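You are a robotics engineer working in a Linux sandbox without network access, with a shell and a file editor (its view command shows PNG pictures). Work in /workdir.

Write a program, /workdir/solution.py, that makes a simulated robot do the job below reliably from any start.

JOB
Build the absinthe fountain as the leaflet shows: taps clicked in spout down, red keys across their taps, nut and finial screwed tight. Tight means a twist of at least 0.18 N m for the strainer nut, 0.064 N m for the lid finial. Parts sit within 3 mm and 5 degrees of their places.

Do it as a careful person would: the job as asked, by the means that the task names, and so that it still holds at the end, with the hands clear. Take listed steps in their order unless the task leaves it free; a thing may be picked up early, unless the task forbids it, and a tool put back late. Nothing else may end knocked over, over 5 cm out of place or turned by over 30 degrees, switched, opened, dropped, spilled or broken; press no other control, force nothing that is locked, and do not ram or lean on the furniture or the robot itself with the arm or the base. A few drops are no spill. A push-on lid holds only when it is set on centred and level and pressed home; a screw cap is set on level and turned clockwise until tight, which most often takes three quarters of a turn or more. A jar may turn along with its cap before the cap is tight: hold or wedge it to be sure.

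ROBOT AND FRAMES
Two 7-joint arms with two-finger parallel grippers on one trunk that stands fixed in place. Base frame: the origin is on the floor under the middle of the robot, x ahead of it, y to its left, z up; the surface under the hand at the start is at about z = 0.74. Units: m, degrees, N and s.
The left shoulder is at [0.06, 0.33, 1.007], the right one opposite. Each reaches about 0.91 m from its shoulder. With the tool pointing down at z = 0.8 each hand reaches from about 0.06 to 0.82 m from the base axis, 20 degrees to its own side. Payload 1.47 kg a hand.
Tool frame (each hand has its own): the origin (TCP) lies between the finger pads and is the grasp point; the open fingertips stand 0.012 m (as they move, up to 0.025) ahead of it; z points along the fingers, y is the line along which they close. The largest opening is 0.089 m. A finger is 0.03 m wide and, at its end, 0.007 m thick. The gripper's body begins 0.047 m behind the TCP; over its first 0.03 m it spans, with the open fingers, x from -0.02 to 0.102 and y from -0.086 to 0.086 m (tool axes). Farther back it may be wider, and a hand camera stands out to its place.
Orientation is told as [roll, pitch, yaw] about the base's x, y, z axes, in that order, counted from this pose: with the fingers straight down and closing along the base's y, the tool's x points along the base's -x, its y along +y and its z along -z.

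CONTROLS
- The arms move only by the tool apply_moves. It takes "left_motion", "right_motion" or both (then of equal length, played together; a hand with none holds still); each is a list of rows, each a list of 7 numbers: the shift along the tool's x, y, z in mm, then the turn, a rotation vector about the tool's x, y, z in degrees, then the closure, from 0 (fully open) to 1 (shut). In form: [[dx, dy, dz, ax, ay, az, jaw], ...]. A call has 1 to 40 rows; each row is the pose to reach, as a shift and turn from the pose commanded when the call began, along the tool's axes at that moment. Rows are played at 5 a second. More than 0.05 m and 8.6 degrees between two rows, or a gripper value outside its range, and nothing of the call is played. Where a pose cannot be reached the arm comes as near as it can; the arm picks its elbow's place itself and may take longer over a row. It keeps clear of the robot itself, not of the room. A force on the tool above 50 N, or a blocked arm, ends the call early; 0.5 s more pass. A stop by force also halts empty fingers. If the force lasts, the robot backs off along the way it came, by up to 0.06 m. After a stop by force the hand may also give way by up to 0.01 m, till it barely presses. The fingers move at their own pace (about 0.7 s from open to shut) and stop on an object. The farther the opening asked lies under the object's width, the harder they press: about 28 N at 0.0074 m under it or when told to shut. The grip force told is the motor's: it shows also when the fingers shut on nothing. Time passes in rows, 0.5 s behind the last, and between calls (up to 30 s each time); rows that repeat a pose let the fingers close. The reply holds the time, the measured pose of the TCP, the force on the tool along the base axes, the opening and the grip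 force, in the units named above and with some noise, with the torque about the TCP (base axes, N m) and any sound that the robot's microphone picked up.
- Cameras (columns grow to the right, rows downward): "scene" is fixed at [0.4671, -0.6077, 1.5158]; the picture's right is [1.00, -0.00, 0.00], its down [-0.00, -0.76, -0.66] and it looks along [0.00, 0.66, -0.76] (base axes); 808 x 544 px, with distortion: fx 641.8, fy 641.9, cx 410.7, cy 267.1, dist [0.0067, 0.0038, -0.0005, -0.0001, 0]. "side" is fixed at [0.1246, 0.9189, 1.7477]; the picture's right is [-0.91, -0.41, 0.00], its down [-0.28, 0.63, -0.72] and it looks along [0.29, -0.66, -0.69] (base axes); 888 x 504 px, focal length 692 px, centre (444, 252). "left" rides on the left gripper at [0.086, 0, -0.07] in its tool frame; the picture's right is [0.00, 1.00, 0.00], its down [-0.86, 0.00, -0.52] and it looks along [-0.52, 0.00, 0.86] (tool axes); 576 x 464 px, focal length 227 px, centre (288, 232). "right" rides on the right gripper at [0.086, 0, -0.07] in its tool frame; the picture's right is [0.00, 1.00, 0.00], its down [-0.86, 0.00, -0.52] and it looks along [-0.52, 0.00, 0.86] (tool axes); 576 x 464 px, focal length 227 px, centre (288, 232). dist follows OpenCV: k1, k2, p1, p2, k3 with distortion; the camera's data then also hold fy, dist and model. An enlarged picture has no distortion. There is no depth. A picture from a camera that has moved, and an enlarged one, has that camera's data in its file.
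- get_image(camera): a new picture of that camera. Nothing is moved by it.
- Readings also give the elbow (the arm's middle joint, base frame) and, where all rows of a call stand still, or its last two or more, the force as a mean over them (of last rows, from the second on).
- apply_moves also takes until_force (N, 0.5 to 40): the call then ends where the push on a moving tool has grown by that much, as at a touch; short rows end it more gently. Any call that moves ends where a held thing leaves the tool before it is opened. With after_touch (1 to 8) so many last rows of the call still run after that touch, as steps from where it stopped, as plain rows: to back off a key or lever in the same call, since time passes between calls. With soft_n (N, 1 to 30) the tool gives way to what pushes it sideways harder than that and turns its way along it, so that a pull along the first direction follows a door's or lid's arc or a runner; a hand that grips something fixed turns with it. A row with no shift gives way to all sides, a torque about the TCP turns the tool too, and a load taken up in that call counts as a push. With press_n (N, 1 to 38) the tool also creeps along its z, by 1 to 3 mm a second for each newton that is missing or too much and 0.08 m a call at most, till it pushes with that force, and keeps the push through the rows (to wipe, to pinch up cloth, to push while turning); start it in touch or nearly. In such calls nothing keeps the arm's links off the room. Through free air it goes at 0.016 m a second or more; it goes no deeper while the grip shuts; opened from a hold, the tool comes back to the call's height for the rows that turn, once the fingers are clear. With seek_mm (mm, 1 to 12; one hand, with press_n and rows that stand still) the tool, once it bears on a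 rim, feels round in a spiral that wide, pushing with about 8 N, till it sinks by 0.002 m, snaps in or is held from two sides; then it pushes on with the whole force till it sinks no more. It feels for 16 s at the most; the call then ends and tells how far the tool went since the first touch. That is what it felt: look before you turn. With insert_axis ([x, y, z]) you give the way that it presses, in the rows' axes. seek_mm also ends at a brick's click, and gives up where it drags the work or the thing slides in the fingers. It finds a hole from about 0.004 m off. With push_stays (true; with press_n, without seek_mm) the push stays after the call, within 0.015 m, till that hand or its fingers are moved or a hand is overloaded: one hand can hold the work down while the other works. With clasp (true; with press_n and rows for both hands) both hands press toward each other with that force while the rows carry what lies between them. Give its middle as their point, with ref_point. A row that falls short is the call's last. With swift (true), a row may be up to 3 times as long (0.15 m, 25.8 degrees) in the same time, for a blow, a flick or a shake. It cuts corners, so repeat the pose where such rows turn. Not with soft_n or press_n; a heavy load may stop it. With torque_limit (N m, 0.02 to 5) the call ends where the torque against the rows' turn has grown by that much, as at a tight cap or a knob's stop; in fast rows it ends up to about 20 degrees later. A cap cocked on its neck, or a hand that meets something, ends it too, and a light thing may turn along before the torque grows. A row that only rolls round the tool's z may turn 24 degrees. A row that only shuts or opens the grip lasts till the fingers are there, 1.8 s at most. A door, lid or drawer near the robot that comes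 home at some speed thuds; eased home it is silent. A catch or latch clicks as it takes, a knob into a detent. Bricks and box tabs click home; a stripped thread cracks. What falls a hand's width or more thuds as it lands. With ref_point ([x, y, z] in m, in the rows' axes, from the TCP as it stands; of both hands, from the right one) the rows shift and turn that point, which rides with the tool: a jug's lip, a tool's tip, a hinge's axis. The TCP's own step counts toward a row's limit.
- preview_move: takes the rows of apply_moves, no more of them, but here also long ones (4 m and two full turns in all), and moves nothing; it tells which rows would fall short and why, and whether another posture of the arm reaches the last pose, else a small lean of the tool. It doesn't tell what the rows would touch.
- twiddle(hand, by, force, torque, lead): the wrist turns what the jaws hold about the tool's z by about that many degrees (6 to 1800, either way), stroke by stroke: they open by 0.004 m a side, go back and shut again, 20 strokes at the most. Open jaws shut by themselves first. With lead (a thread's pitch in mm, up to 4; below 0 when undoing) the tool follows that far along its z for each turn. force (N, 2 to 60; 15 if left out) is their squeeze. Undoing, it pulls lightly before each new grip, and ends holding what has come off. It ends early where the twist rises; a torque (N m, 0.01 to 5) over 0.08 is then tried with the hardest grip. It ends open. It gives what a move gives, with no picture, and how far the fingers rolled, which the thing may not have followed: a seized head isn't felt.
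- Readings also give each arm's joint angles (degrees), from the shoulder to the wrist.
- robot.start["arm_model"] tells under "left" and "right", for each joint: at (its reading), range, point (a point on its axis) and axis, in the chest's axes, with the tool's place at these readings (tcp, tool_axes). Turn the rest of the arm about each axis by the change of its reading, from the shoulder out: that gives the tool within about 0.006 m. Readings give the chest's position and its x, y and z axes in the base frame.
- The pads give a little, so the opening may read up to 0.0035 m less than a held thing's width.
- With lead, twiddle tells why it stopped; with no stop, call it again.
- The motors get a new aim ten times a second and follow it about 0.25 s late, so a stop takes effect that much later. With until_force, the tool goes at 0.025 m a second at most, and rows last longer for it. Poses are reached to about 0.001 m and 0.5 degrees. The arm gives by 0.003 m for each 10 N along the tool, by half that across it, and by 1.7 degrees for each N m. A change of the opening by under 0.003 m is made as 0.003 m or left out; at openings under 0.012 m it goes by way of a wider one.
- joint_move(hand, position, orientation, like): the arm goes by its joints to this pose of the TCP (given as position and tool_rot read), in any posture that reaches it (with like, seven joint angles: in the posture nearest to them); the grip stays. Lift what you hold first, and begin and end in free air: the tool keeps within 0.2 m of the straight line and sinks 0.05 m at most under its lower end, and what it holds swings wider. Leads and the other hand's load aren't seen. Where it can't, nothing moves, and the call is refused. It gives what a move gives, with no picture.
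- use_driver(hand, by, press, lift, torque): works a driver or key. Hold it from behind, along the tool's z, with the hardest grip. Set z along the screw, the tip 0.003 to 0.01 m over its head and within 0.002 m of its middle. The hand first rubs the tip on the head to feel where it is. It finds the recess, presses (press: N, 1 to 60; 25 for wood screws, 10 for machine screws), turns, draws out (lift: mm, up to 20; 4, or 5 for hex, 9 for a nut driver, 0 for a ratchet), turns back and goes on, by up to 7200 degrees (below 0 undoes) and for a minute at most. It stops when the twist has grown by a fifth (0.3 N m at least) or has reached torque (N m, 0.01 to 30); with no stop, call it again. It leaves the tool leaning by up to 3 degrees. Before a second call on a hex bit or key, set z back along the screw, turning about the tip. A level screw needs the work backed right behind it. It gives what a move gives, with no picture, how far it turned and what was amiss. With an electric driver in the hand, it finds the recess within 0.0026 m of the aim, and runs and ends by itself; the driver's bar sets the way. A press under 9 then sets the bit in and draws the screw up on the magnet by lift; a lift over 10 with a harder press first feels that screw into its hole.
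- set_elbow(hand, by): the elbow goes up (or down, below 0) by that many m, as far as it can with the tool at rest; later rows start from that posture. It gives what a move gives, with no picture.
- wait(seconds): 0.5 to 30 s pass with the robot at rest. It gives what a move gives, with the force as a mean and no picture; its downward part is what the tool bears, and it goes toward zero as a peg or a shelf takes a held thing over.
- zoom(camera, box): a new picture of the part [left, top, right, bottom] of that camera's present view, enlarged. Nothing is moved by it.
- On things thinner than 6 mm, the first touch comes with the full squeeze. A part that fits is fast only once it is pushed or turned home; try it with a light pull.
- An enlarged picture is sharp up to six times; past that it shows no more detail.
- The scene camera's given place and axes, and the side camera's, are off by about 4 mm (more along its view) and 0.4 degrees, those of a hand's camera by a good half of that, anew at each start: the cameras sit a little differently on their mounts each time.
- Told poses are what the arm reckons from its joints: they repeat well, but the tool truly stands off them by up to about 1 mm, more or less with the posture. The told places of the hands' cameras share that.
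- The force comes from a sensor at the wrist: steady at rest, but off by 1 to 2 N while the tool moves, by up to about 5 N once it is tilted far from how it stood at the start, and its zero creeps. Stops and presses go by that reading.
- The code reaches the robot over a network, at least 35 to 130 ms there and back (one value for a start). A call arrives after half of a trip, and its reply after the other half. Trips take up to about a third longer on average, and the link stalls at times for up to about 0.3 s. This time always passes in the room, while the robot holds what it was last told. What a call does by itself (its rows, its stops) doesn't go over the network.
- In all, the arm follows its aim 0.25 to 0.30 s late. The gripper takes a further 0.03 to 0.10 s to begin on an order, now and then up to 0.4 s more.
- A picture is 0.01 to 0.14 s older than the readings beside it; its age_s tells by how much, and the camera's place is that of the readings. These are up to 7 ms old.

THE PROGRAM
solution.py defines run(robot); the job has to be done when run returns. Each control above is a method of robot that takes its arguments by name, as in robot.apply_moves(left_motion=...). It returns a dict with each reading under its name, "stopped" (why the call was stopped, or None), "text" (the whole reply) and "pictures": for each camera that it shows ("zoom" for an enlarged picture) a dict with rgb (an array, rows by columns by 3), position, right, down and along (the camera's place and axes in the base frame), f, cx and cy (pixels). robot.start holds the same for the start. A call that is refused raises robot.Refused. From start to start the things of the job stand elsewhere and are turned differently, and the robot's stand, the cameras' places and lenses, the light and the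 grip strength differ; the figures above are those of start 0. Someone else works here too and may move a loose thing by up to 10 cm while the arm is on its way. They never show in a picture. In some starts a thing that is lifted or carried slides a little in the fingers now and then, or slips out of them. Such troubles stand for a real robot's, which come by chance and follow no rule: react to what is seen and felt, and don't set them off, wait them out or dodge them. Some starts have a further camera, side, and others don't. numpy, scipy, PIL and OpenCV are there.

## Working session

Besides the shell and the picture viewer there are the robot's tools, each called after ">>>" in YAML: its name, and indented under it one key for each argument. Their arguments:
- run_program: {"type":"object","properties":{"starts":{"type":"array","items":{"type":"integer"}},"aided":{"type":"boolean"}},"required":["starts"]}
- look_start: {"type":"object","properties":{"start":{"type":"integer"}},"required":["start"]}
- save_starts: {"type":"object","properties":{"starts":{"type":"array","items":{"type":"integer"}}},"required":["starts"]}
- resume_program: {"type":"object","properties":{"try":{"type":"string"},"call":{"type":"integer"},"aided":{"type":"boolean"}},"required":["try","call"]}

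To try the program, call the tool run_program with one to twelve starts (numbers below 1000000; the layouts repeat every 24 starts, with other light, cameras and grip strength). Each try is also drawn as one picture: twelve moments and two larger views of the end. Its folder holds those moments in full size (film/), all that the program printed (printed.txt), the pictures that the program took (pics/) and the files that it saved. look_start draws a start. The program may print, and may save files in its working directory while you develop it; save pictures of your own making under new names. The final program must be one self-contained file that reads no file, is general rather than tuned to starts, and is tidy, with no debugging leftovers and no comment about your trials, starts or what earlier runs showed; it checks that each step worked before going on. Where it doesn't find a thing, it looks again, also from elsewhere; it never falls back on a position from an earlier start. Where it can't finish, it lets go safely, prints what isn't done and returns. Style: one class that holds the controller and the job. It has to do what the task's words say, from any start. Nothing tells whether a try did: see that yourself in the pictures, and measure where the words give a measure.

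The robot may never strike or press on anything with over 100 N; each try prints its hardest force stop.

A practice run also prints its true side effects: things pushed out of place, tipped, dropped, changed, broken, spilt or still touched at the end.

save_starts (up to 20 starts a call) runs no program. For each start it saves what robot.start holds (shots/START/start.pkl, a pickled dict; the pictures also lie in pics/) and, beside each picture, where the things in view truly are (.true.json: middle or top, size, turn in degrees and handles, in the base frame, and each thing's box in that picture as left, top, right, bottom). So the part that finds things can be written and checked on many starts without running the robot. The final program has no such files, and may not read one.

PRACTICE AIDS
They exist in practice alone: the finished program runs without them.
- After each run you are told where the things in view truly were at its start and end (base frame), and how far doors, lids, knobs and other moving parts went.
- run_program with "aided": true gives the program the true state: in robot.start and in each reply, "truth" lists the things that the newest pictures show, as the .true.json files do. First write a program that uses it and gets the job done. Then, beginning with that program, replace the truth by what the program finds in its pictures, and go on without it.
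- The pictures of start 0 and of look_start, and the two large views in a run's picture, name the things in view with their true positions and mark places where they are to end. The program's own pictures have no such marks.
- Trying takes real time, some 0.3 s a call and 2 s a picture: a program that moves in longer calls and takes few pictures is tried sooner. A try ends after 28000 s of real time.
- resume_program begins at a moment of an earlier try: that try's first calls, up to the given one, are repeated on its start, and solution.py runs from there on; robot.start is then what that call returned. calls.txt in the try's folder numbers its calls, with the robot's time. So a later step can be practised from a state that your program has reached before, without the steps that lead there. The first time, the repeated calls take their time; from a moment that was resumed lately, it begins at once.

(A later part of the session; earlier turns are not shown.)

```bash
cd /workdir && wc -l src/*.py && cat src/i_seating.py
```

```text
   252 src/a_geometry.py
   126 src/b_robot.py
   151 src/c_parts.py
   145 src/d_vision.py
   217 src/d_wide.py
   228 src/e_planning.py
   194 src/f_builder.py
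   207 src/g_looking.py
   249 src/h_handling.py
   165 src/i_seating.py
   148 src/j_job.py
  2082 total

    # ------------------------------------------------------------ seating

    def seat_pose(self, plan, out=0.0):
        """The tool pose that has the held thing so many mm out from its seat."""
        return place_of(plan.seat, out) @ SYMMETRY[plan.thing.kind][plan.put.index] @ np.linalg.inv(self.held[plan.put.hand].offset)

    def short(self, plan):
        """How many mm the held thing is short of its seat."""
        return (self.tool(plan.put.hand) - self.seat_pose(plan))[:3, 3] @ outward(plan.seat) / MM

    def meeting(self, thing, parent):
        """The points of a thing and of its parent that lie near each other, and the parent's solids there."""
        own, theirs = skin_of(thing), skin_of(parent)
        gaps = cKDTree(own).query(theirs)[0]
        theirs = theirs[gaps < gaps.min() + 45 * MM]
        gaps = cKDTree(theirs).query(own)[0]
        near = distance(solids_of(parent), theirs).min(1) < 3 * MM
        return own[gaps < gaps.min() + 30 * MM], theirs, SHAPES[parent.kind][near]

    def line_up(self, plan):
        """Brings the held thing before its seat and corrects it by what the cameras see."""
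        hand, seat, thing = plan.put.hand, plan.seat, plan.thing
        parent, hold, above = seat.parent, self.held[hand], self.aim[hand]
        if self.move(hand, self.seat_pose(plan, seat.hover + 2), step=4 * MM, until_force=4):
            self.move(hand, above)
        for _ in range(3):
            own, theirs, solids = self.meeting(thing, parent)
            views = self.look_round(plan.put, [(thing, own), (parent, theirs)], np.vstack([skin_of(thing), theirs]), 2)
            self.read_hold(hand, views, parent, solids)
            if self.shaky(hand):
                raise Setback(f"the {thing.kind} has slid in the fingers")
            goal = self.seat_pose(plan, seat.hover)
            d, r = difference(thing.pose, goal @ hold.offset)
            self.move(hand, goal, step=4 * MM, swing=3)
            if np.linalg.norm(d) < 6 * MM and np.linalg.norm(r) < 5:
                return
        raise Setback(f"the {thing.kind} can't be lined up")

    def feed(self, plan, force, slack=3.5, out=-3.0):
        """Moves the held thing in till it meets this force. If that is over slack mm short of its seat, tries a little to each side."""
        hand, hold = plan.put.hand, self.held[plan.put.hand]
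        across = np.linalg.svd(outward(plan.seat)[None])[2][1:]
        rings = np.vstack([np.zeros(3), circle(0.9 * MM, 0, MM), circle(1.8 * MM, 0, 1.1 * MM), np.zeros(3)])
        least, steps = np.inf, []
        while True:
            self.move(hand, self.seat_pose(plan, out), step=2 * MM, until_force=force)
            short = self.short(plan)
            if short <= slack:
                return
            if short < least - 2.5:
                least, steps = short, list(np.diff(rings[:, :2], axis=0) @ across)
            if not steps:
                raise Setback(f"the {plan.thing.kind} stops {short:.0f} mm short of its seat")
            back = self.seat_pose(plan, short + 2.5)
            hold.offset = pose(-steps.pop(0) @ back[:3, :3]) @ hold.offset
            self.play({hand: [back, self.seat_pose(plan, short + 2.5)]})

    def draw_back(self, plan):
        """Draws the held thing back from its seat with no more than a light pull. Tells whether it came."""
        hand, seat = plan.put.hand, plan.seat
        for _ in range(2):
            left = seat.hover - self.short(plan)
            if left < 2 or not self.move(hand, pose(outward(seat) * left * MM) @ self.aim[hand], step=1.5 * MM, until_force=4):
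                self.move(hand, pose(Z * seat.rise * MM) @ self.seat_pose(plan, seat.hover), step=5 * MM)
                return True
        return False

    def click_in(self, plan):
        """Pushes a tap into its socket till it snaps, while the other hand holds the stem against the push."""
        hand, backing, out = plan.put.hand, plan.backing, outward(plan.seat)
        other, snaps = backing.hand, self.snaps
        self.feed(plan, 3, 8, 5)
        self.approach(backing)
        stud = skin_of(self.foot)
        body = make_body(SHAPES["foot"], self.foot.pose, (2, 2, 0.6), 0)
        self.measure([self.picture(other, stud[stud[:, 2] > TABLE + 0.16])], [self.foot], [body])
        self.close_on(other, pose(body.pose[:3, 3], backing.place[:3, :3]) @ backing.grip.tool, backing.grip)
        start, zero = self.tool(hand), {h: self.force(h) for h in HANDS}
        for _ in range(40):
            push, brace = (self.force(h) - zero[h] for h in (hand, other))
            if self.snaps > snaps or push @ out > 44:
                break
            step = np.interp(push @ out, (25, 35), (1.5, 0.7)) * MM * out
            drift = (start - self.tool(hand))[:3, 3]
            steps = {hand: 0.7 * (drift - out * (drift @ out)) - step, other: 0.2 * MM * (0.86 * push + brace) + 0.7 * step * (push @ out > 2)}
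            if self.play({h: [pose(steps[h]) @ self.aim[h]] * 2 for h in HANDS}):
                break
        self.relax(*HANDS)
        self.release(other)
        if self.snaps == snaps:
            raise Setback("the tap doesn't click")

    def press(self, hand, rows, force, **options):
        """Plays rows while the hand pushes straight down."""
        self.play({hand: rows}, press_n=force, insert_axis=(-self.aim[hand][2, :3]).tolist(), **options)

    def start_thread(self, plan):
        """Sets a screwed part on its stud and turns it back and then forward under a light push, so that the thread takes."""
        hand, thing = plan.put.hand, plan.thing
        self.feed(plan, 4, 13)
        touch = self.short(plan)
        self.park(OTHER[hand])
        centre = thing.pose[:3, 3]
        swing = arc(hand, self.joints(hand), centre, gripper(self.opening(hand)), self.world(hand))
        for degrees in (swing.first, swing.last - swing.first):
            self.press(hand, swung(self.aim[hand], centre, 0, degrees, 7), 4)
        hold = self.held[hand]
        hold.offset = np.linalg.inv(self.tool(hand)) @ pose(thing.pose[:3, 3], place_of(plan.seat)[:3, :3])
        plan.put.index = 0
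        if touch - self.short(plan) < 3 and self.draw_back(plan):
            raise Setback(f"the {thing.kind}'s thread doesn't take")

    @contextmanager
    def fitting(self, plan):
        """Lets go of a thing once it is fitted. After a setback it takes the thing off again, unless it sits fast."""
        thing, hand = plan.thing, plan.put.hand
        thing.built = False
        try:
            yield
        except Setback as setback:
            self.release(OTHER[hand])
            if not self.held[hand] or self.draw_back(plan):
                raise
            self.report(setback)
        thing.seat, thing.index, thing.built = plan.seat, plan.put.index, True
        self.release(hand)

    def approve(self, thing, stance):
        """Checks by eye that a thing sits in its place, and counts it as done."""
        gap, askew = self.inspect(thing, stance)
        if gap > 3 or askew > (4.5 if self.doubt else 3):
            raise Setback(f"the {thing.kind} sits {gap:.1f} mm and {askew:.1f} degrees out of its place")
        thing.pose, thing.done = place_of(thing.seat) @ SYMMETRY[thing.kind][thing.index], True
        self.report(f"the {thing.kind} is in place")

    def put_on(self, kind):
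        """Brings a part of this kind from the table to its seat."""
        plan = self.fetch(kind)
        self.travel(plan.put.hand, plan.put.joints[-1])
        with self.fitting(plan):
            self.line_up(plan)
            if kind == "tap":
                self.click_in(plan)
            elif kind in THREADS:
                self.start_thread(plan)
            else:
                self.feed(plan, 6)
        if kind not in THREADS:
            self.approve(plan.thing, plan.put)

    def reseat(self, thing):
        """Looks again at a part that seems out of its place, and sets it right if it is."""
        put = easiest(self.seatings(thing, grips(thing.kind, [thing.pose], self.supports()), thing.seat).values())
        if not put:
            raise Setback(f"no hand can get at the {thing.kind}")
        plan = Record(thing=thing, seat=thing.seat, put=put)
        self.approach(put)
        gap, askew = self.inspect(thing, put)
        if gap > 2 or askew > 2.5:
            self.grasp(put.hand, thing, put.grip, np.linalg.inv(SYMMETRY[thing.kind][thing.index]) @ SYMMETRY[thing.kind][put.index])
            with self.fitting(plan):
                self.move(put.hand, self.seat_pose(plan, self.short(plan)), step=2 * MM, swing=2, until_force=8)
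                self.feed(plan, 8)
        self.approve(thing, put)
```

```bash
cd /workdir && cat src/j_job.py
```

```text
    # ------------------------------------------------------------ screwing

    def plan_turning(self, thing):
        """The stance that gives the longest strokes on a screwed part; for the finial, the other hand holds the lid down."""
        place, parent, found = place_of(thing.seat), thing.seat.parent, []
        chosen = grips(thing.kind, [place], self.supports())
        for hand in HANDS:
            other, steady = OTHER[hand], None
            if parent.kind == "lid":
                sides = pose(parent.pose[:3, 3], rot(2, SIDE[other] * np.array([75, 90, 105, 120])))
                steady = easiest(stances(other, PRESSES, sides, [], self.world(other)).values())
                if not steady:
                    continue
            world = self.world(hand, thing, swept(steady) if steady else ())
            for stance in stances(hand, chosen, place @ ROUND, [Z * 10 * MM], world).values():
                stance.steady, stance.arc = steady, arc(hand, stance.joints[0], place[:3, 3], gripper(opening_for(stance.grip)), world)
                stance.cost += 400 / (stance.arc.first - stance.arc.last + 1) + (steady.cost if steady else 0) + self.doubt * self.random.random()
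                stance.joints = np.vstack([stance.joints, stance.arc.postures[::2]])
                found.append(stance)
        best = easiest(found)
        if not best or best.arc.first - best.arc.last < 30:
            raise Setback(f"no hand has room to turn the {thing.kind}")
        return best

    def hold_down(self, stance, tool):
        """Lays shut fingers on the lid and keeps them pressed there."""
        hand = stance.hand
        self.approach(stance)
        self.set_jaws(hand, 0)
        self.grips[hand] = stance.grip
        self.move(hand, tool, step=5 * MM, until_force=5)
        if not self.move(hand, shift(z=-15) @ tool, step=1.5 * MM, until_force=3):
            raise Setback("the lid isn't felt")
        self.press(hand, [self.aim[hand]] * 5, 8, push_stays=True)

    def turn_tight(self, stance, thing):
        """Turns a gripped part clockwise, stroke by stroke, and from where it resists in small steps till it is tight."""
        hand, swing, opening = stance.hand, stance.arc, opening_for(stance.grip)
        pitch, tight = THREADS[thing.kind]
        tool, centre = self.aim[hand], thing.pose[:3, 3]
        at, turned, felt = 0.0, 0.0, []
        while turned < 12 * 360 and len(felt) < 25:
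            back = [self.aim[hand]] * 2 + swung(tool, centre, at, swing.first, 22)
            self.play({hand: [(row, opening) for row in back + back[-1:] * 2] + [(back[-1], 0)] * 2}, swift=True)
            self.check_grip(hand)
            left = (thing.pose - place_of(thing.seat))[2, 3] / MM
            lower = shift(z=-np.clip(left, 0, pitch * (swing.first - swing.last) / 360))
            tool, thing.pose = lower @ tool, lower @ thing.pose
            resists = self.play({hand: swung(tool, centre, swing.first, swing.last, 7)}, torque_limit=0.08)
            at = heading(self.aim[hand][:3, :3] @ tool[0, :3])
            turned += swing.first - at
            if resists and at - 4 >= swing.last:
                self.set_jaws(hand, opening)
                zero = self.twist(hand, centre)
                self.set_jaws(hand, 0)
                while at - 4 >= swing.last and len(felt) < 25:
                    self.play({hand: swung(tool, centre, at, at - 4, 7)})
                    at, twist = at - 4, self.twist(hand, centre) - zero
                    if twist < 0.035:
                        break
                    felt.append(twist)
                    if twist > 1.35 * tight + 0.01 or (len(felt) > 3 and min(felt[-4:]) > 1.1 * tight):
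                        self.report(f"the {thing.kind} is tight at {twist:.3f} N m")
                        return
        raise Setback(f"the {thing.kind} doesn't get tight")

    def tighten(self, thing):
        """Screws a part home that sits on its stud."""
        stance = self.plan_turning(thing)
        planned = place_of(thing.seat)[:3, 3]
        self.approach(stance)
        self.inspect(thing, stance)
        if stance.steady:
            self.hold_down(stance.steady, pose(place_of(thing.seat)[:3, 3] - planned) @ stance.steady.tool)
        else:
            self.park(OTHER[stance.hand])
        self.close_on(stance.hand, pose(thing.pose[:3, 3] - planned) @ stance.tool, stance.grip)
        self.turn_tight(stance, thing)
        for hand in (stance.hand, OTHER[stance.hand]):
            self.release(hand)
        self.approve(thing, stance)

    # ------------------------------------------------------------ the job

    def undone(self):
        """The kinds of which a part is still to be fitted, in the leaflet's order."""
        return [kind for kind in LEAFLET if sum(thing.done for thing in self.all(kind)) < COUNT.get(kind, 1)]

    def free_hands(self, keep=None):
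        """Lets go of what is fixed, and sets down what is carried unless it is of the kind to keep and safely held."""
        for hand in HANDS:
            if not self.held[hand]:
                self.release(hand)
        for hand, hold in list(self.held.items()):
            if hold and (hold.thing.kind != keep or self.shaky(hand)):
                self.make_way()
                if not self.set_down(hold.thing):
                    raise Setback(f"there is no place to set the {hold.thing.kind} down")

    def step(self, kind):
        """Does the next thing that this kind needs."""
        unfinished = [thing for thing in self.all(kind) if thing.built and not thing.done]
        if not self.surveyed and not any(self.held.values()):
            self.survey()
            self.read_foot()
            self.surveyed = True
        elif not unfinished:
            if len(self.fountain()) <= 3 and self.doubt < 1.5 and not any(self.held.values()):
                self.make_room()
            self.put_on(kind)
        else:
            self.make_way()
            (self.tighten if kind in THREADS else self.reseat)(unfinished[0])

    def build(self):
        """Works through the leaflet. After a setback it looks afresh and tries otherwise, till its patience with a part is spent."""
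        setbacks = Counter()
        while self.undone():
            kind = self.undone()[0]
            part = kind, sum(thing.done for thing in self.things)
            if setbacks[part] >= 7:
                break
            self.doubt = 0.5 * setbacks[part]
            try:
                self.free_hands(keep=kind if setbacks[part] % 3 else None)
                self.step(kind)
            except Setback as setback:
                self.report(setback)
                setbacks[part] += 1
                self.surveyed = False

    def stand_clear(self):
        """Frees and parks the hands, and tells how the job stands."""
        for action in (self.free_hands, self.free_hands, self.make_way):
            try:
                action()
            except Setback as setback:
                self.report(setback)
        self.report("not done: " + ", ".join(self.undone()) if self.undone() else "the fountain is built")


def run(robot):
    builder = FountainBuilder(robot)
    try:
        builder.build()
    finally:
        builder.stand_clear()
```

```bash
cd /workdir && cat src/b_robot.py src/c_parts.py
```

```text
# ---------------------------------------------------------------- the robot's body

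HANDS = ("left", "right")
OTHER = {"left": "right", "right": "left"}
SIDE = {"left": 1.0, "right": -1.0}
SHOULDER = {hand: np.array([0.06, 0.33 * SIDE[hand], 1.007]) for hand in HANDS}
UPPER_ARM = np.array([0.0525, 0.0, 0.293])
FOREARM = np.array([-0.0775, 0.0, 0.3425])
WRIST = np.array([-0.076, 0.0, 0.2468])
JOINT_LOW = np.array([-165.0, -105, -165, 38, -165, -80, -168])
JOINT_HIGH = np.array([165.0, 105, 165, 170, 165, 155, 168])
DOWN = np.diag([-1.0, 1.0, -1.0])
FULL_OPENING = 88.7
CAMERA = pose((0.086, 0, -0.07), rot(1, -31.1) @ rot(2, 90))


def mirror(hand):
    return np.array([-SIDE[hand], 1] * 3 + [-SIDE[hand]])


def forward(hand, joints):
    """Tool pose, elbow and wrist of an arm."""
    q = np.asarray(joints, float) * mirror(hand)
    r = rot(2, q[..., 0]) @ rot(1, q[..., 1]) @ rot(2, q[..., 2])
    elbow = SHOULDER[hand] + r @ UPPER_ARM
    r = r @ rot(1, q[..., 3])
    wrist = elbow + r @ FOREARM
    r = r @ rot(2, q[..., 4]) @ rot(1, q[..., 5])
    return pose(wrist + r @ WRIST, r @ rot(2, q[..., 6] + 180)), elbow, wrist


def inverse(hand, tools):
    """Postures that reach the tool poses, two for each value tried for the last joint: (strain, joints)."""
    q7 = np.arange(-165.0, 165.1, 7.5)
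    d = np.einsum("nji,nj->ni", tools[:, :3, :3], tools[:, :3, 3] - SHOULDER[hand])
    d6 = np.einsum("kij,nj->nki", rot(2, q7 + 180), d) - WRIST
    a, b = np.linalg.norm(UPPER_ARM), np.linalg.norm(FOREARM)
    bend = ((d6 ** 2).sum(-1) - a * a - b * b) / (2 * a * b)
    n, k = np.nonzero(np.abs(bend) < 1)
    d6 = d6[n, k]
    q4 = np.degrees(np.arccos(bend[n, k]) + np.arctan2(*UPPER_ARM[::2]) - np.arctan2(*FOREARM[::2]))
    d4 = rot(1, -q4) @ UPPER_ARM + FOREARM
    ratio = d4[:, 2] / np.hypot(d6[:, 0], d6[:, 2])
    keep = np.tile(np.nonzero(np.abs(ratio) < 1)[0], 2)
    sign = np.repeat([1.0, -1.0], len(keep) // 2)
    strain, joints = np.full((len(tools), 2 * len(q7)), np.inf), np.zeros((len(tools), 2 * len(q7), 7))
    n, slot, q7, q4, d4, d6 = n[keep], 2 * k[keep] + (sign < 0), q7[k[keep]], q4[keep], d4[keep], d6[keep]
    q6 = wrap(np.degrees(sign * np.arccos(ratio[keep]) - np.arctan2(d6[:, 0], d6[:, 2])))
    q5 = wrap(180 - heading(np.einsum("nij,nj->ni", rot(1, q6), d6)))
    r = tools[n, :3, :3] @ rot(2, -q7 - 180) @ rot(1, -q6) @ rot(2, -q5) @ rot(1, -q4)
    q1 = heading(r[:, :, 2])
    q2 = np.degrees(np.arccos(np.clip(r[:, 2, 2], -1, 1)))
    q3 = np.degrees(np.arctan2(r[:, 2, 1], -r[:, 2, 0]))
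    back = np.abs(q3) > 90
    q = np.stack([wrap(q1 + 180 * back), np.where(back, -q2, q2), wrap(q3 + 180 * back), q4, q5, q6, q7], 1)
    spare = np.minimum(q - JOINT_LOW, JOINT_HIGH - q)
    effort = 3 * (0.3 - (r @ UPPER_ARM)[:, 2]) + np.abs(q5) / 150 + np.abs(q[:, 2]) / 300
    effort += (np.maximum(30 - spare, 0) ** 2).sum(1) / 900
    strain[n, slot], joints[n, slot] = np.where((spare > 0).all(1), effort, np.inf), q * mirror(hand)
    return strain, joints


def follow(hand, ways):
    """The easiest posture for each way, which is a few tool poses near each other: (strain, joints at each pose)."""
    strain, joints = inverse(hand, ways.reshape(-1, 4, 4))
    strain, joints = strain.reshape(*ways.shape[:2], -1).max(1), joints.reshape(*ways.shape[:2], -1, 7)
    strain[np.ptp(joints[..., 4:], axis=1).max(-1) > 40] = np.inf
    best, each = strain.argmin(1), np.arange(len(ways))
    return strain[each, best], joints[each, :, best]


def arm_balls(tool, elbow, wrist):
    """Centres and radii of balls that cover the forearm and the wrist."""
    t = np.linspace(0, 1, 8)[:, None]
    flange = apply(tool, (0, 0, -0.247))
    centres = np.vstack([elbow + (wrist - elbow) * t, (wrist + flange) / 2])
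    return centres, np.r_[np.linspace(0.095, 0.07, 8), 0.065]


def fingertip(opening):
    """How far the fingertips stand ahead of the TCP (mm)."""
    return np.sqrt(54.7 ** 2 - (opening / 2 - 9) ** 2) - 29.6


def link(a, b, width, depth):
    """A bar of the finger linkage from (y, z) to (y, z)."""
    span = np.subtract(b, a)
    frame = shift(0, *a) @ turn(0, heading(span))
    return moved(frame, box("black", (-depth, depth), (-width, np.linalg.norm(span) + width), (-width, width)))


def pads(opening):
    y, tip = opening / 2, fingertip(opening)
    pad = join(box("black", (-15, 15), (y, y + 2), (tip - 37, tip - 1)),
               box("black", (-16, 16), (y + 2, y + 7), (tip - 38, tip)))
    return join(pad, moved(turn(2, 180), pad))


@lru_cache(None)
def gripper(opening):
    """The hand's solids in the tool frame: first the pads, then the fingers, then the rest."""
    y, tip = opening / 2, fingertip(opening)
    pivot = (y + 11, tip - 46)
    finger = join(box("black", (-9, 9), (y + 7, y + 15), (tip - 46, tip - 9)),
                  link(pivot, (20, -75.6), 6.5, 15), link(pivot, (y + 40, tip - 70), 7, 8),
                  link((y + 40, tip - 70), (35, -90), 7, 7))
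    return join(pads(opening), finger, moved(turn(2, 180), finger),
                box("white", (-27, 27), (-53, 53), (-80, -47)), box("white", (-39, 39), (-53, 53), (-155, -80)),
                rod("white", 45, -260, -155), box("black", (-56, -29), (-20, 20), (-116, -79)),
                moved(CAMERA, join(box("black", (-14, 14), (-14, 14), (-27, -2)))),
                moved(shift(37, 0, -120) @ turn(1, 57), box("black", (-5, 5), (-8, 8), (0, 60))))


@lru_cache(None)
def hand_skin(opening):
    return surface(gripper(opening), 6 * MM)


def arm_skin(hand, joints, opening):
    """Points on an arm and its hand."""
    tool, elbow, wrist = forward(hand, joints)
    centres, radii = arm_balls(tool, elbow, wrist)
    ball = np.vstack([circle(np.cos(a), np.sin(a), 0.35) for a in np.linspace(-1.4, 1.4, 9)])
    return np.vstack([apply(tool, hand_skin(opening)), (centres[:, None] + radii[:, None, None] * ball).reshape(-1, 3)])


# ---------------------------------------------------------------- the things on the table (mm, upright, origin at the bottom)

def elbow_pipe():
    """The tap's spout: out of the valve, round a bend and down."""
    knots = np.array([(-9, 0), (-18, 0), (-22.2, -0.8), (-25.7, -3.2), (-28, -6.7), (-28.9, -10.8), (-30.1, -18.9)], float)
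    pieces = join(*[moved(shift(a[0], 0, a[1]) @ turn(1, heading((b - a)[::-1])), rod("steel", 3, 0, np.linalg.norm(b - a)))
                    for a, b in zip(knots, knots[1:])])
    pieces["joins"] = 0
    pieces["joins"][-1, 1] = SHARP
    return pieces


SHAPES = {
    "foot": join(lathe("steel", (66.5, 0), (67, 6), (39.5, 21), (19, 34), (19, 40)), rod("steel", 9, 40, 139),
                 box("steel", (-6, 6), (-6, 6), (139, 158)), rod("steel", 3.7, 158, 192.3)),
    "sleeve": join(rod("green", 15.8, 0, 100), *[ring(r, z) for r in (9.5, 10.7) for z in (0, 100)]),
    "hub": join(box("brass", (-26.7, 26.7), (-26.7, 26.7), (0.3, 25.7)), rod("brass", 22, 25.7, 29.8), ring(5, 29.8),
                box("", (-6.6, 6.6), (-6.6, 6.6), (0.1, 0.1)),
                *[moved(turn(2, a), box("", (26.9, 26.9), (-5.6, 5.6), (8.4, 17.6))) for a in (0, 90, 180, 270)]),
    "tap": join(rod("steel", 9.5, -9, 11), ring(5.7, 11), rod("steel", 4.3, -18.7, -9), elbow_pipe(),
                moved(turn(1, 90), join(rod("steel", 4.5, 8, 39), rod("steel", 9, 39, 43))),
                box("steel", (43, 56), (-4.7, 4.7), (-4, 4))),
    "key": join(lathe("brass", (2.8, 0), (3.9, 2.5), (3.9, 15)), rod("brass", 7.4, 15, 18),
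                box("red", (-11.3, 11.3), (-2.8, 2.8), (18, 31.6))),
    "seal": join(rod("black", 21, 0, 8), ring(4.7, 8), ring(4.7, 0)),
    "bowl": join(lathe("glass", (27.3, 0), (40.2, 9), (48, 17.2), (51.3, 25), (52, 31), (52, 85)), ring(49, 85)),
    "nut": join(rod("brass", 11, 0, 52), rod("brass", 12.8, 52, 68), ring(4.9, 0)),
    "lid": join(lathe("steel", (48, 0), (48, 6), (54, 6), (54, 9), (40, 18), (24, 23.2), (11, 26), (11, 39)),
                rod("steel", 2.7, 39, 50.5)),
    "finial": join(lathe("brass", (11.5, 0), (11.5, 18), (9.7, 23), (6.5, 28), (3.8, 31), (0.7, 33)), ring(4.3, 0)),
    "tap holder": box("black", (-30, 30), (-105, 105), (0, 16)),
    "key holder": box("black", (-20, 20), (-105, 105), (0, 16)),
}

SKINS = {kind: surface(solids, (2 if kind in ("tap", "key") else 3) * MM) for kind, solids in SHAPES.items()}

# How each kind may stand or lie, the usual way first: its turn from upright, and its height (mm) where it sits in a holder.
UPRIGHT = np.eye(4)
RESTS = {
    "foot": [(UPRIGHT, 0)],
    "bowl": [(UPRIGHT, 0)],
    "lid": [(UPRIGHT, 0)],
    "sleeve": [(UPRIGHT, 0), (turn(1, 90), 0)],
    "hub": [(UPRIGHT, 0), (turn(1, 90), 0)],
    "nut": [(turn(1, 88), 0), (UPRIGHT, 0), (turn(1, 180), 0)],
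    "key": [(UPRIGHT, 0), (UPRIGHT, 6), (turn(0, 104), 0)],
    "finial": [(turn(1, 100), 0), (UPRIGHT, 0)],
    "tap holder": [(UPRIGHT, 0)],
    "key holder": [(UPRIGHT, 0)],
    "seal": [(UPRIGHT, 0)],
    "tap": [(turn(0, 90), 0), (turn(0, -90), 0)],
}
COUNT = {"tap": 4, "key": 4}
TAP_SLOTS = shift(-17.5, np.array([-78, -26, 26, 78]), 25)

# The moves that leave a kind looking and fitting the same.
ROUND = turn(2, np.arange(0, 360, 15))
SYMMETRY = {
    "sleeve": np.concatenate([ROUND, shift(z=100) @ turn(0, 180) @ ROUND]),
    "seal": np.concatenate([ROUND, shift(z=8) @ turn(0, 180) @ ROUND]),
    "hub": ROUND[::6], "key": ROUND[::12], "tap": ROUND[:1],
    "foot": ROUND, "bowl": ROUND, "nut": ROUND, "lid": ROUND, "finial": ROUND,
}

# Where the pads may close on each kind: a frame whose y is the closing line, the width there,
# and how far past that point the fingertips should reach (mm).
PINCHES = {
    "foot": [(shift(z=184), 7.4, 12), (shift(z=62), 18, 15)],
    "sleeve": [(shift(z=82), 31.6, 17)],
    "hub": [(shift(z=14), 54, 12)],
    "tap": [(shift(-25, 0, -3) @ turn(2, a), 6, 9) for a in (0, 180)]
    + [(shift(10, 0, -3.85) @ turn(0, 90) @ turn(2, a), 29.7, 8) for a in (0, 180)],
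    "key": [(shift(z=26), 5.6, 6), (shift(z=25) @ turn(2, 90), 22.6, 8)],
    "seal": [(shift(z=6.5), 42, 5)],
    "bowl": [(shift(0, 49.3, 76) @ turn(2, a), 5.5, 15) for a in (0, 180)],
    "nut": [(shift(z=60), 25.6, 12), (shift(z=20), 22, 10)],
    "lid": [(shift(z=33), 22, 6)],
    "finial": [(shift(z=11), 23, 9)],
}
# Less sure pinches, for a thing that can't be reached otherwise.
AWKWARD_PINCHES = {
    "hub": [(shift(z=14) @ turn(2, 45), 75, 12)],
    "key": [(shift(z=z) @ turn(2, sense * a), width, 8) for z, a, width in ((19, 22, 14.8), (25, 60, 22.4)) for sense in (-1, 1)],
    "nut": [(shift(z=34) @ turn(0, a), 68, 10) for a in (-90, 90)],
    "finial": [(shift(z=16.5) @ turn(1, -10) @ turn(0, a), 33.5, 9) for a in (-90, 90)],
}


def resting(kind, rest):
    """The pose of a kind that rests with its middle over the origin."""
    turned, height = rest
    points = apply(turned, SKINS[kind])
    low, high = points.min(0), points.max(0)
    return pose((-(low[0] + high[0]) / 2, -(low[1] + high[1]) / 2, height * MM - low[2])) @ turned


def make_thing(kind, at):
    """A thing is built once it is on the fountain, and done once it has been seen to sit there as it should."""
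    return Record(kind=kind, pose=at, built=False, done=False, score=0.0, rivals=[])


def solids_of(*things):
    return join(NOTHING, *[moved(thing.pose, SHAPES[thing.kind]) for thing in things])


def skin_of(*things):
    return np.vstack([np.zeros((0, 3))] + [apply(thing.pose, SKINS[thing.kind]) for thing in things])


# ---------------------------------------------------------------- the leaflet

# The parts in their order: what each sits on and where, how far out it is lined up, and from how much higher it comes (mm).
LEAFLET = {
    "sleeve": ("foot", [shift(z=40)], 159, 25),
    "hub": ("foot", [shift(z=140)], 59, 25),
    "tap": ("hub", turn(2, [0, 90, 180, 270]) @ shift(70.5, 0, 13) @ turn(2, 180), 18, 35),
    "key": ("tap", [shift(z=-4) @ turn(2, 90)], 20, 25),
    "seal": ("foot", [shift(z=170)], 29, 25),
    "bowl": ("foot", [shift(z=178)], 21, 25),
    "nut": ("foot", [shift(z=183)], 16, 75),
    "lid": ("bowl", [shift(z=79)], 12, 25),
    "finial": ("lid", [shift(z=39)], 17, 25),
}
# For the screwed parts: the thread's pitch (mm) and the twist that counts as tight (N m).
THREADS = {"nut": (1.3, 0.18), "finial": (1.0, 0.064)}


def seats_for(kind, built):
    """The free seats that the built things offer to a kind."""
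    name, mates, hover, rise = LEAFLET[kind]
    seats = [Record(parent=parent, mate=mate, hover=hover, rise=rise, outward=-mate[:3, 0] if kind == "tap" else Z)
             for parent in built if parent.kind == name for mate in mates]
    return [seat for seat in seats
            if all(np.linalg.norm((thing.pose - place_of(seat))[:3, 3]) > 0.02 for thing in built if thing.kind == kind)]


def outward(seat):
    return seat.parent.pose[:3, :3] @ seat.outward


def place_of(seat, out=0.0):
    """The pose of a thing that is so many mm out from its seat."""
    return pose(outward(seat) * out * MM) @ seat.parent.pose @ seat.mate


def leads(seat):
    """Shifts from a seat to places along the way to it."""
    out = outward(seat) * seat.hover * MM
    return [out * t for t in np.linspace(0, 1, int(seat.hover / 45) + 2)[1:]] + [out + Z * seat.rise * MM]
```

```bash
cd /workdir && cat src/f_builder.py
```

```text
# ---------------------------------------------------------------- the controller and the job

class Setback(Exception):
    """Something went wrong that calls for a fresh look and another try."""


class FountainBuilder:
    def __init__(self, robot):
        self.robot, self.reading = robot, robot.start
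        self.random = np.random.default_rng(0)
        self.lenses = {hand: robot.start["pictures"][hand] for hand in HANDS}
        self.cameras = {}
        self.grips = {hand: None for hand in HANDS}
        self.held = {hand: None for hand in HANDS}
        self.jaws = {hand: FULL_OPENING for hand in HANDS}
        self.aim = {hand: self.tool(hand) for hand in HANDS}
        self.things = []
        self.area = np.array(WORKSPACE)
        self.clutter = cells(WORKSPACE, 15 * MM, TABLE + 0.2).reshape(-1, 3)
        self.snaps = 0
        self.doubt = 0.0
        self.surveyed = False
        self.drawn_nearer = False

    # ------------------------------------------------------------ readings

    def tool(self, hand):
        turned = Rotation.from_euler("xyz", self.reading[hand + "_tool_rot"], degrees=True).as_matrix()
        return pose(self.reading[hand + "_position"], turned @ DOWN)

    def joints(self, hand):
        return np.array(self.reading[hand + "_joint angles"], float)

    def opening(self, hand):
        return min(round(self.reading[hand + "_grip_width"] / MM), FULL_OPENING)

    def force(self, hand):
        return np.array(self.reading[hand + "_ft_force"])

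    def command(self, control, **arguments):
        """Calls a control, keeps its readings and notices what has left a hand. Tells whether it was stopped."""
        try:
            self.reading = getattr(self.robot, control)(**arguments)
        except self.robot.Refused as refusal:
            raise Setback(f"{control} was refused: {refusal}") from refusal
        stopped = self.reading["stopped"] or ""
        self.snaps += "snap" in self.reading["text"]
        for hand, hold in self.held.items():
            if hold:
                hold.thing.pose = self.tool(hand) @ hold.offset
                if self.opening(hand) < 2 or ("left the tool" in stopped and hand in stopped):
                    self.held[hand] = None
                    raise Setback(f"the {hold.thing.kind} slipped out of the {hand} hand")
        return bool(stopped)

    def rest(self, seconds=0.5):
        self.command("wait", seconds=seconds)

    def twist(self, hand, centre):
        """The mean torque on a hand about the vertical through the centre."""
        torques = []
        for _ in range(6):
            self.rest()
            torques.append(self.reading[hand + "_moment"][2] + np.cross(self.tool(hand)[:3, 3] - centre, self.force(hand))[2])
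        return np.mean(torques)

    def report(self, text):
        print(f"{self.reading['clock']:.0f} s: {text}")

    def all(self, kind):
        return [thing for thing in self.things if thing.kind == kind]

    def loose(self, kind):
        return [thing for thing in self.all(kind) if not thing.built]

    def fountain(self):
        return [thing for thing in self.things if thing.built]

    @property
    def foot(self):
        return self.all("foot")[0]

    # ------------------------------------------------------------ moving

    def play(self, ways, **options):
        """Plays rows for one hand or both, given as tool poses or as (tool pose, opening). Tells whether it was stopped."""
        motions = {}
        for hand, rows in ways.items():
            motion = motions[hand + "_motion"] = []
            for row in rows:
                tool, self.jaws[hand] = row if isinstance(row, tuple) else (row, self.jaws[hand])
                d, r = difference(self.aim[hand], tool)
                motion.append([*(d / MM).tolist(), *r.tolist(), float(np.clip(1 - self.jaws[hand] / FULL_OPENING, 0, 1))])
            self.aim[hand] = tool
        stopped = True
        try:
            stopped = self.command("apply_moves", **motions, **options)
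        finally:
            if stopped or "press_n" in options:
                self.aim.update({hand: self.tool(hand) for hand in ways})
        return stopped

    def move(self, hand, goal, step=15 * MM, swing=5.0, **options):
        """Moves the tool straight to the goal, with the grip as it is. Tells whether it stopped short."""
        tools = between(self.aim[hand], goal, step, swing)
        if any(self.play({hand: tools[first:first + 40]}, **options) for first in range(0, len(tools), 40)):
            return True
        d, r = difference(self.tool(hand), goal)
        if np.linalg.norm(d) < 4 * MM and np.linalg.norm(r) < 3:
            return False
        self.aim[hand] = self.tool(hand)
        return True

    def relax(self, *hands):
        """Takes the aim of these hands back to where they really are, so that they stop pushing."""
        self.play({hand: [pose((self.tool(hand) - self.aim[hand])[:3, 3] * t) @ self.aim[hand] for t in (0.3, 0.6, 1)] for hand in hands})

    def set_jaws(self, hand, opening):
        if opening:
            self.held[hand] = None
        self.play({hand: [(self.aim[hand], opening)] * 2})

    def world(self, hand, without=None, extra=()):
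        """The points that this hand has to keep off."""
        own = self.held[hand] and self.held[hand].thing
        things = [thing for thing in self.things if thing is not own and thing is not without]
        other = OTHER[hand]
        return cKDTree(np.vstack([self.clutter, skin_of(*things), arm_skin(other, self.joints(other), self.opening(other)), *extra]))

    def load(self, hand):
        """The hand's solids and those of what it holds, in the tool frame."""
        hold = self.held[hand]
        return join(gripper(self.opening(hand)), moved(hold.offset, SHAPES[hold.thing.kind]) if hold else NOTHING)

    def travel(self, hand, joints):
        """Takes the arm to a posture, round everything that is known."""
        start, solids, world = self.joints(hand), self.load(hand), self.world(hand)
        way = next(filter(None, (route(hand, start, joints, solids, world, self.random, spread) for spread in (0, 12, 25, 40))), None)
        if not way:
            raise Setback(f"no way for the {hand} arm")
        for goal in way:
            start = self.joints(hand)
            count = int(np.ceil((np.abs(goal - start) / (35, 35, 50, 45, 60, 60, 120)).max() - 0.005))
            for q in np.linspace(start, goal, count + 1)[1:]:
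                tool = forward(hand, q)[0]
                turned = Rotation.from_matrix(tool[:3, :3] @ DOWN).as_euler("xyz", degrees=True)
                stopped = True
                try:
                    stopped = self.command("joint_move", hand=hand, position=tool[:3, 3].tolist(), orientation=turned.tolist(), like=q.tolist())
                finally:
                    self.aim[hand] = self.tool(hand) if stopped else tool
                if stopped:
                    raise Setback(f"the {hand} arm was stopped on its way")

    def park(self, hand):
        out_of_the_way = pose((0.36, 0.48 * SIDE[hand], 1.12), rot(2, 180 + 20 * SIDE[hand]) @ rot(1, 10) @ DOWN)
        self.travel(hand, follow(hand, out_of_the_way[None, None])[1][0, 0])

    def approach(self, stance):
        """Takes an empty hand to where it stands back from its grip, with the jaws wide enough to see past."""
        roomy = room(stance.hand, stance.joints[2], gripper(50), self.world(stance.hand)) > 5 * MM
        self.set_jaws(stance.hand, max(opening_for(stance.grip), 50 * roomy))
        self.travel(stance.hand, stance.joints[2])

    def close_on(self, hand, tool, grip):
        """Brings the open pads to the tool pose and shuts them."""
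        self.move(hand, tool @ shift(z=-BACK_OFF + 5))
        self.set_jaws(hand, opening_for(grip))
        self.grips[hand] = grip
        stopped = self.move(hand, tool @ shift(z=-8), step=5 * MM, until_force=6)
        stopped = stopped or self.move(hand, tool, step=2 * MM, until_force=6)
        if stopped and np.linalg.norm(difference(self.tool(hand), tool)[0]) > 2 * MM:
            raise Setback(f"the {hand} hand met something before it could grip")
        self.set_jaws(hand, 0)
        self.check_grip(hand)

    def shaky(self, hand):
        """Whether the held thing has slid far from where it was gripped."""
        return np.linalg.norm((self.held[hand].offset @ self.grips[hand].tool)[:3, 3]) > 12 * MM

    def check_grip(self, hand):
        width = self.grips[hand].width
        if not -4 < self.opening(hand) - width < 3:
            raise Setback(f"the {hand} hand closed to {self.opening(hand)} mm instead of {width}")

    def release(self, hand):
        """Lets go and backs off along the fingers, unless the hand is free already."""
        grip, self.grips[hand] = self.grips[hand], None
        if grip:
            self.set_jaws(hand, opening_for(grip))
            if self.play({hand: between(self.aim[hand], self.aim[hand] @ shift(z=-BACK_OFF), 8 * MM, 5)}):
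                raise Setback(f"the {hand} hand was caught as it drew back")
```

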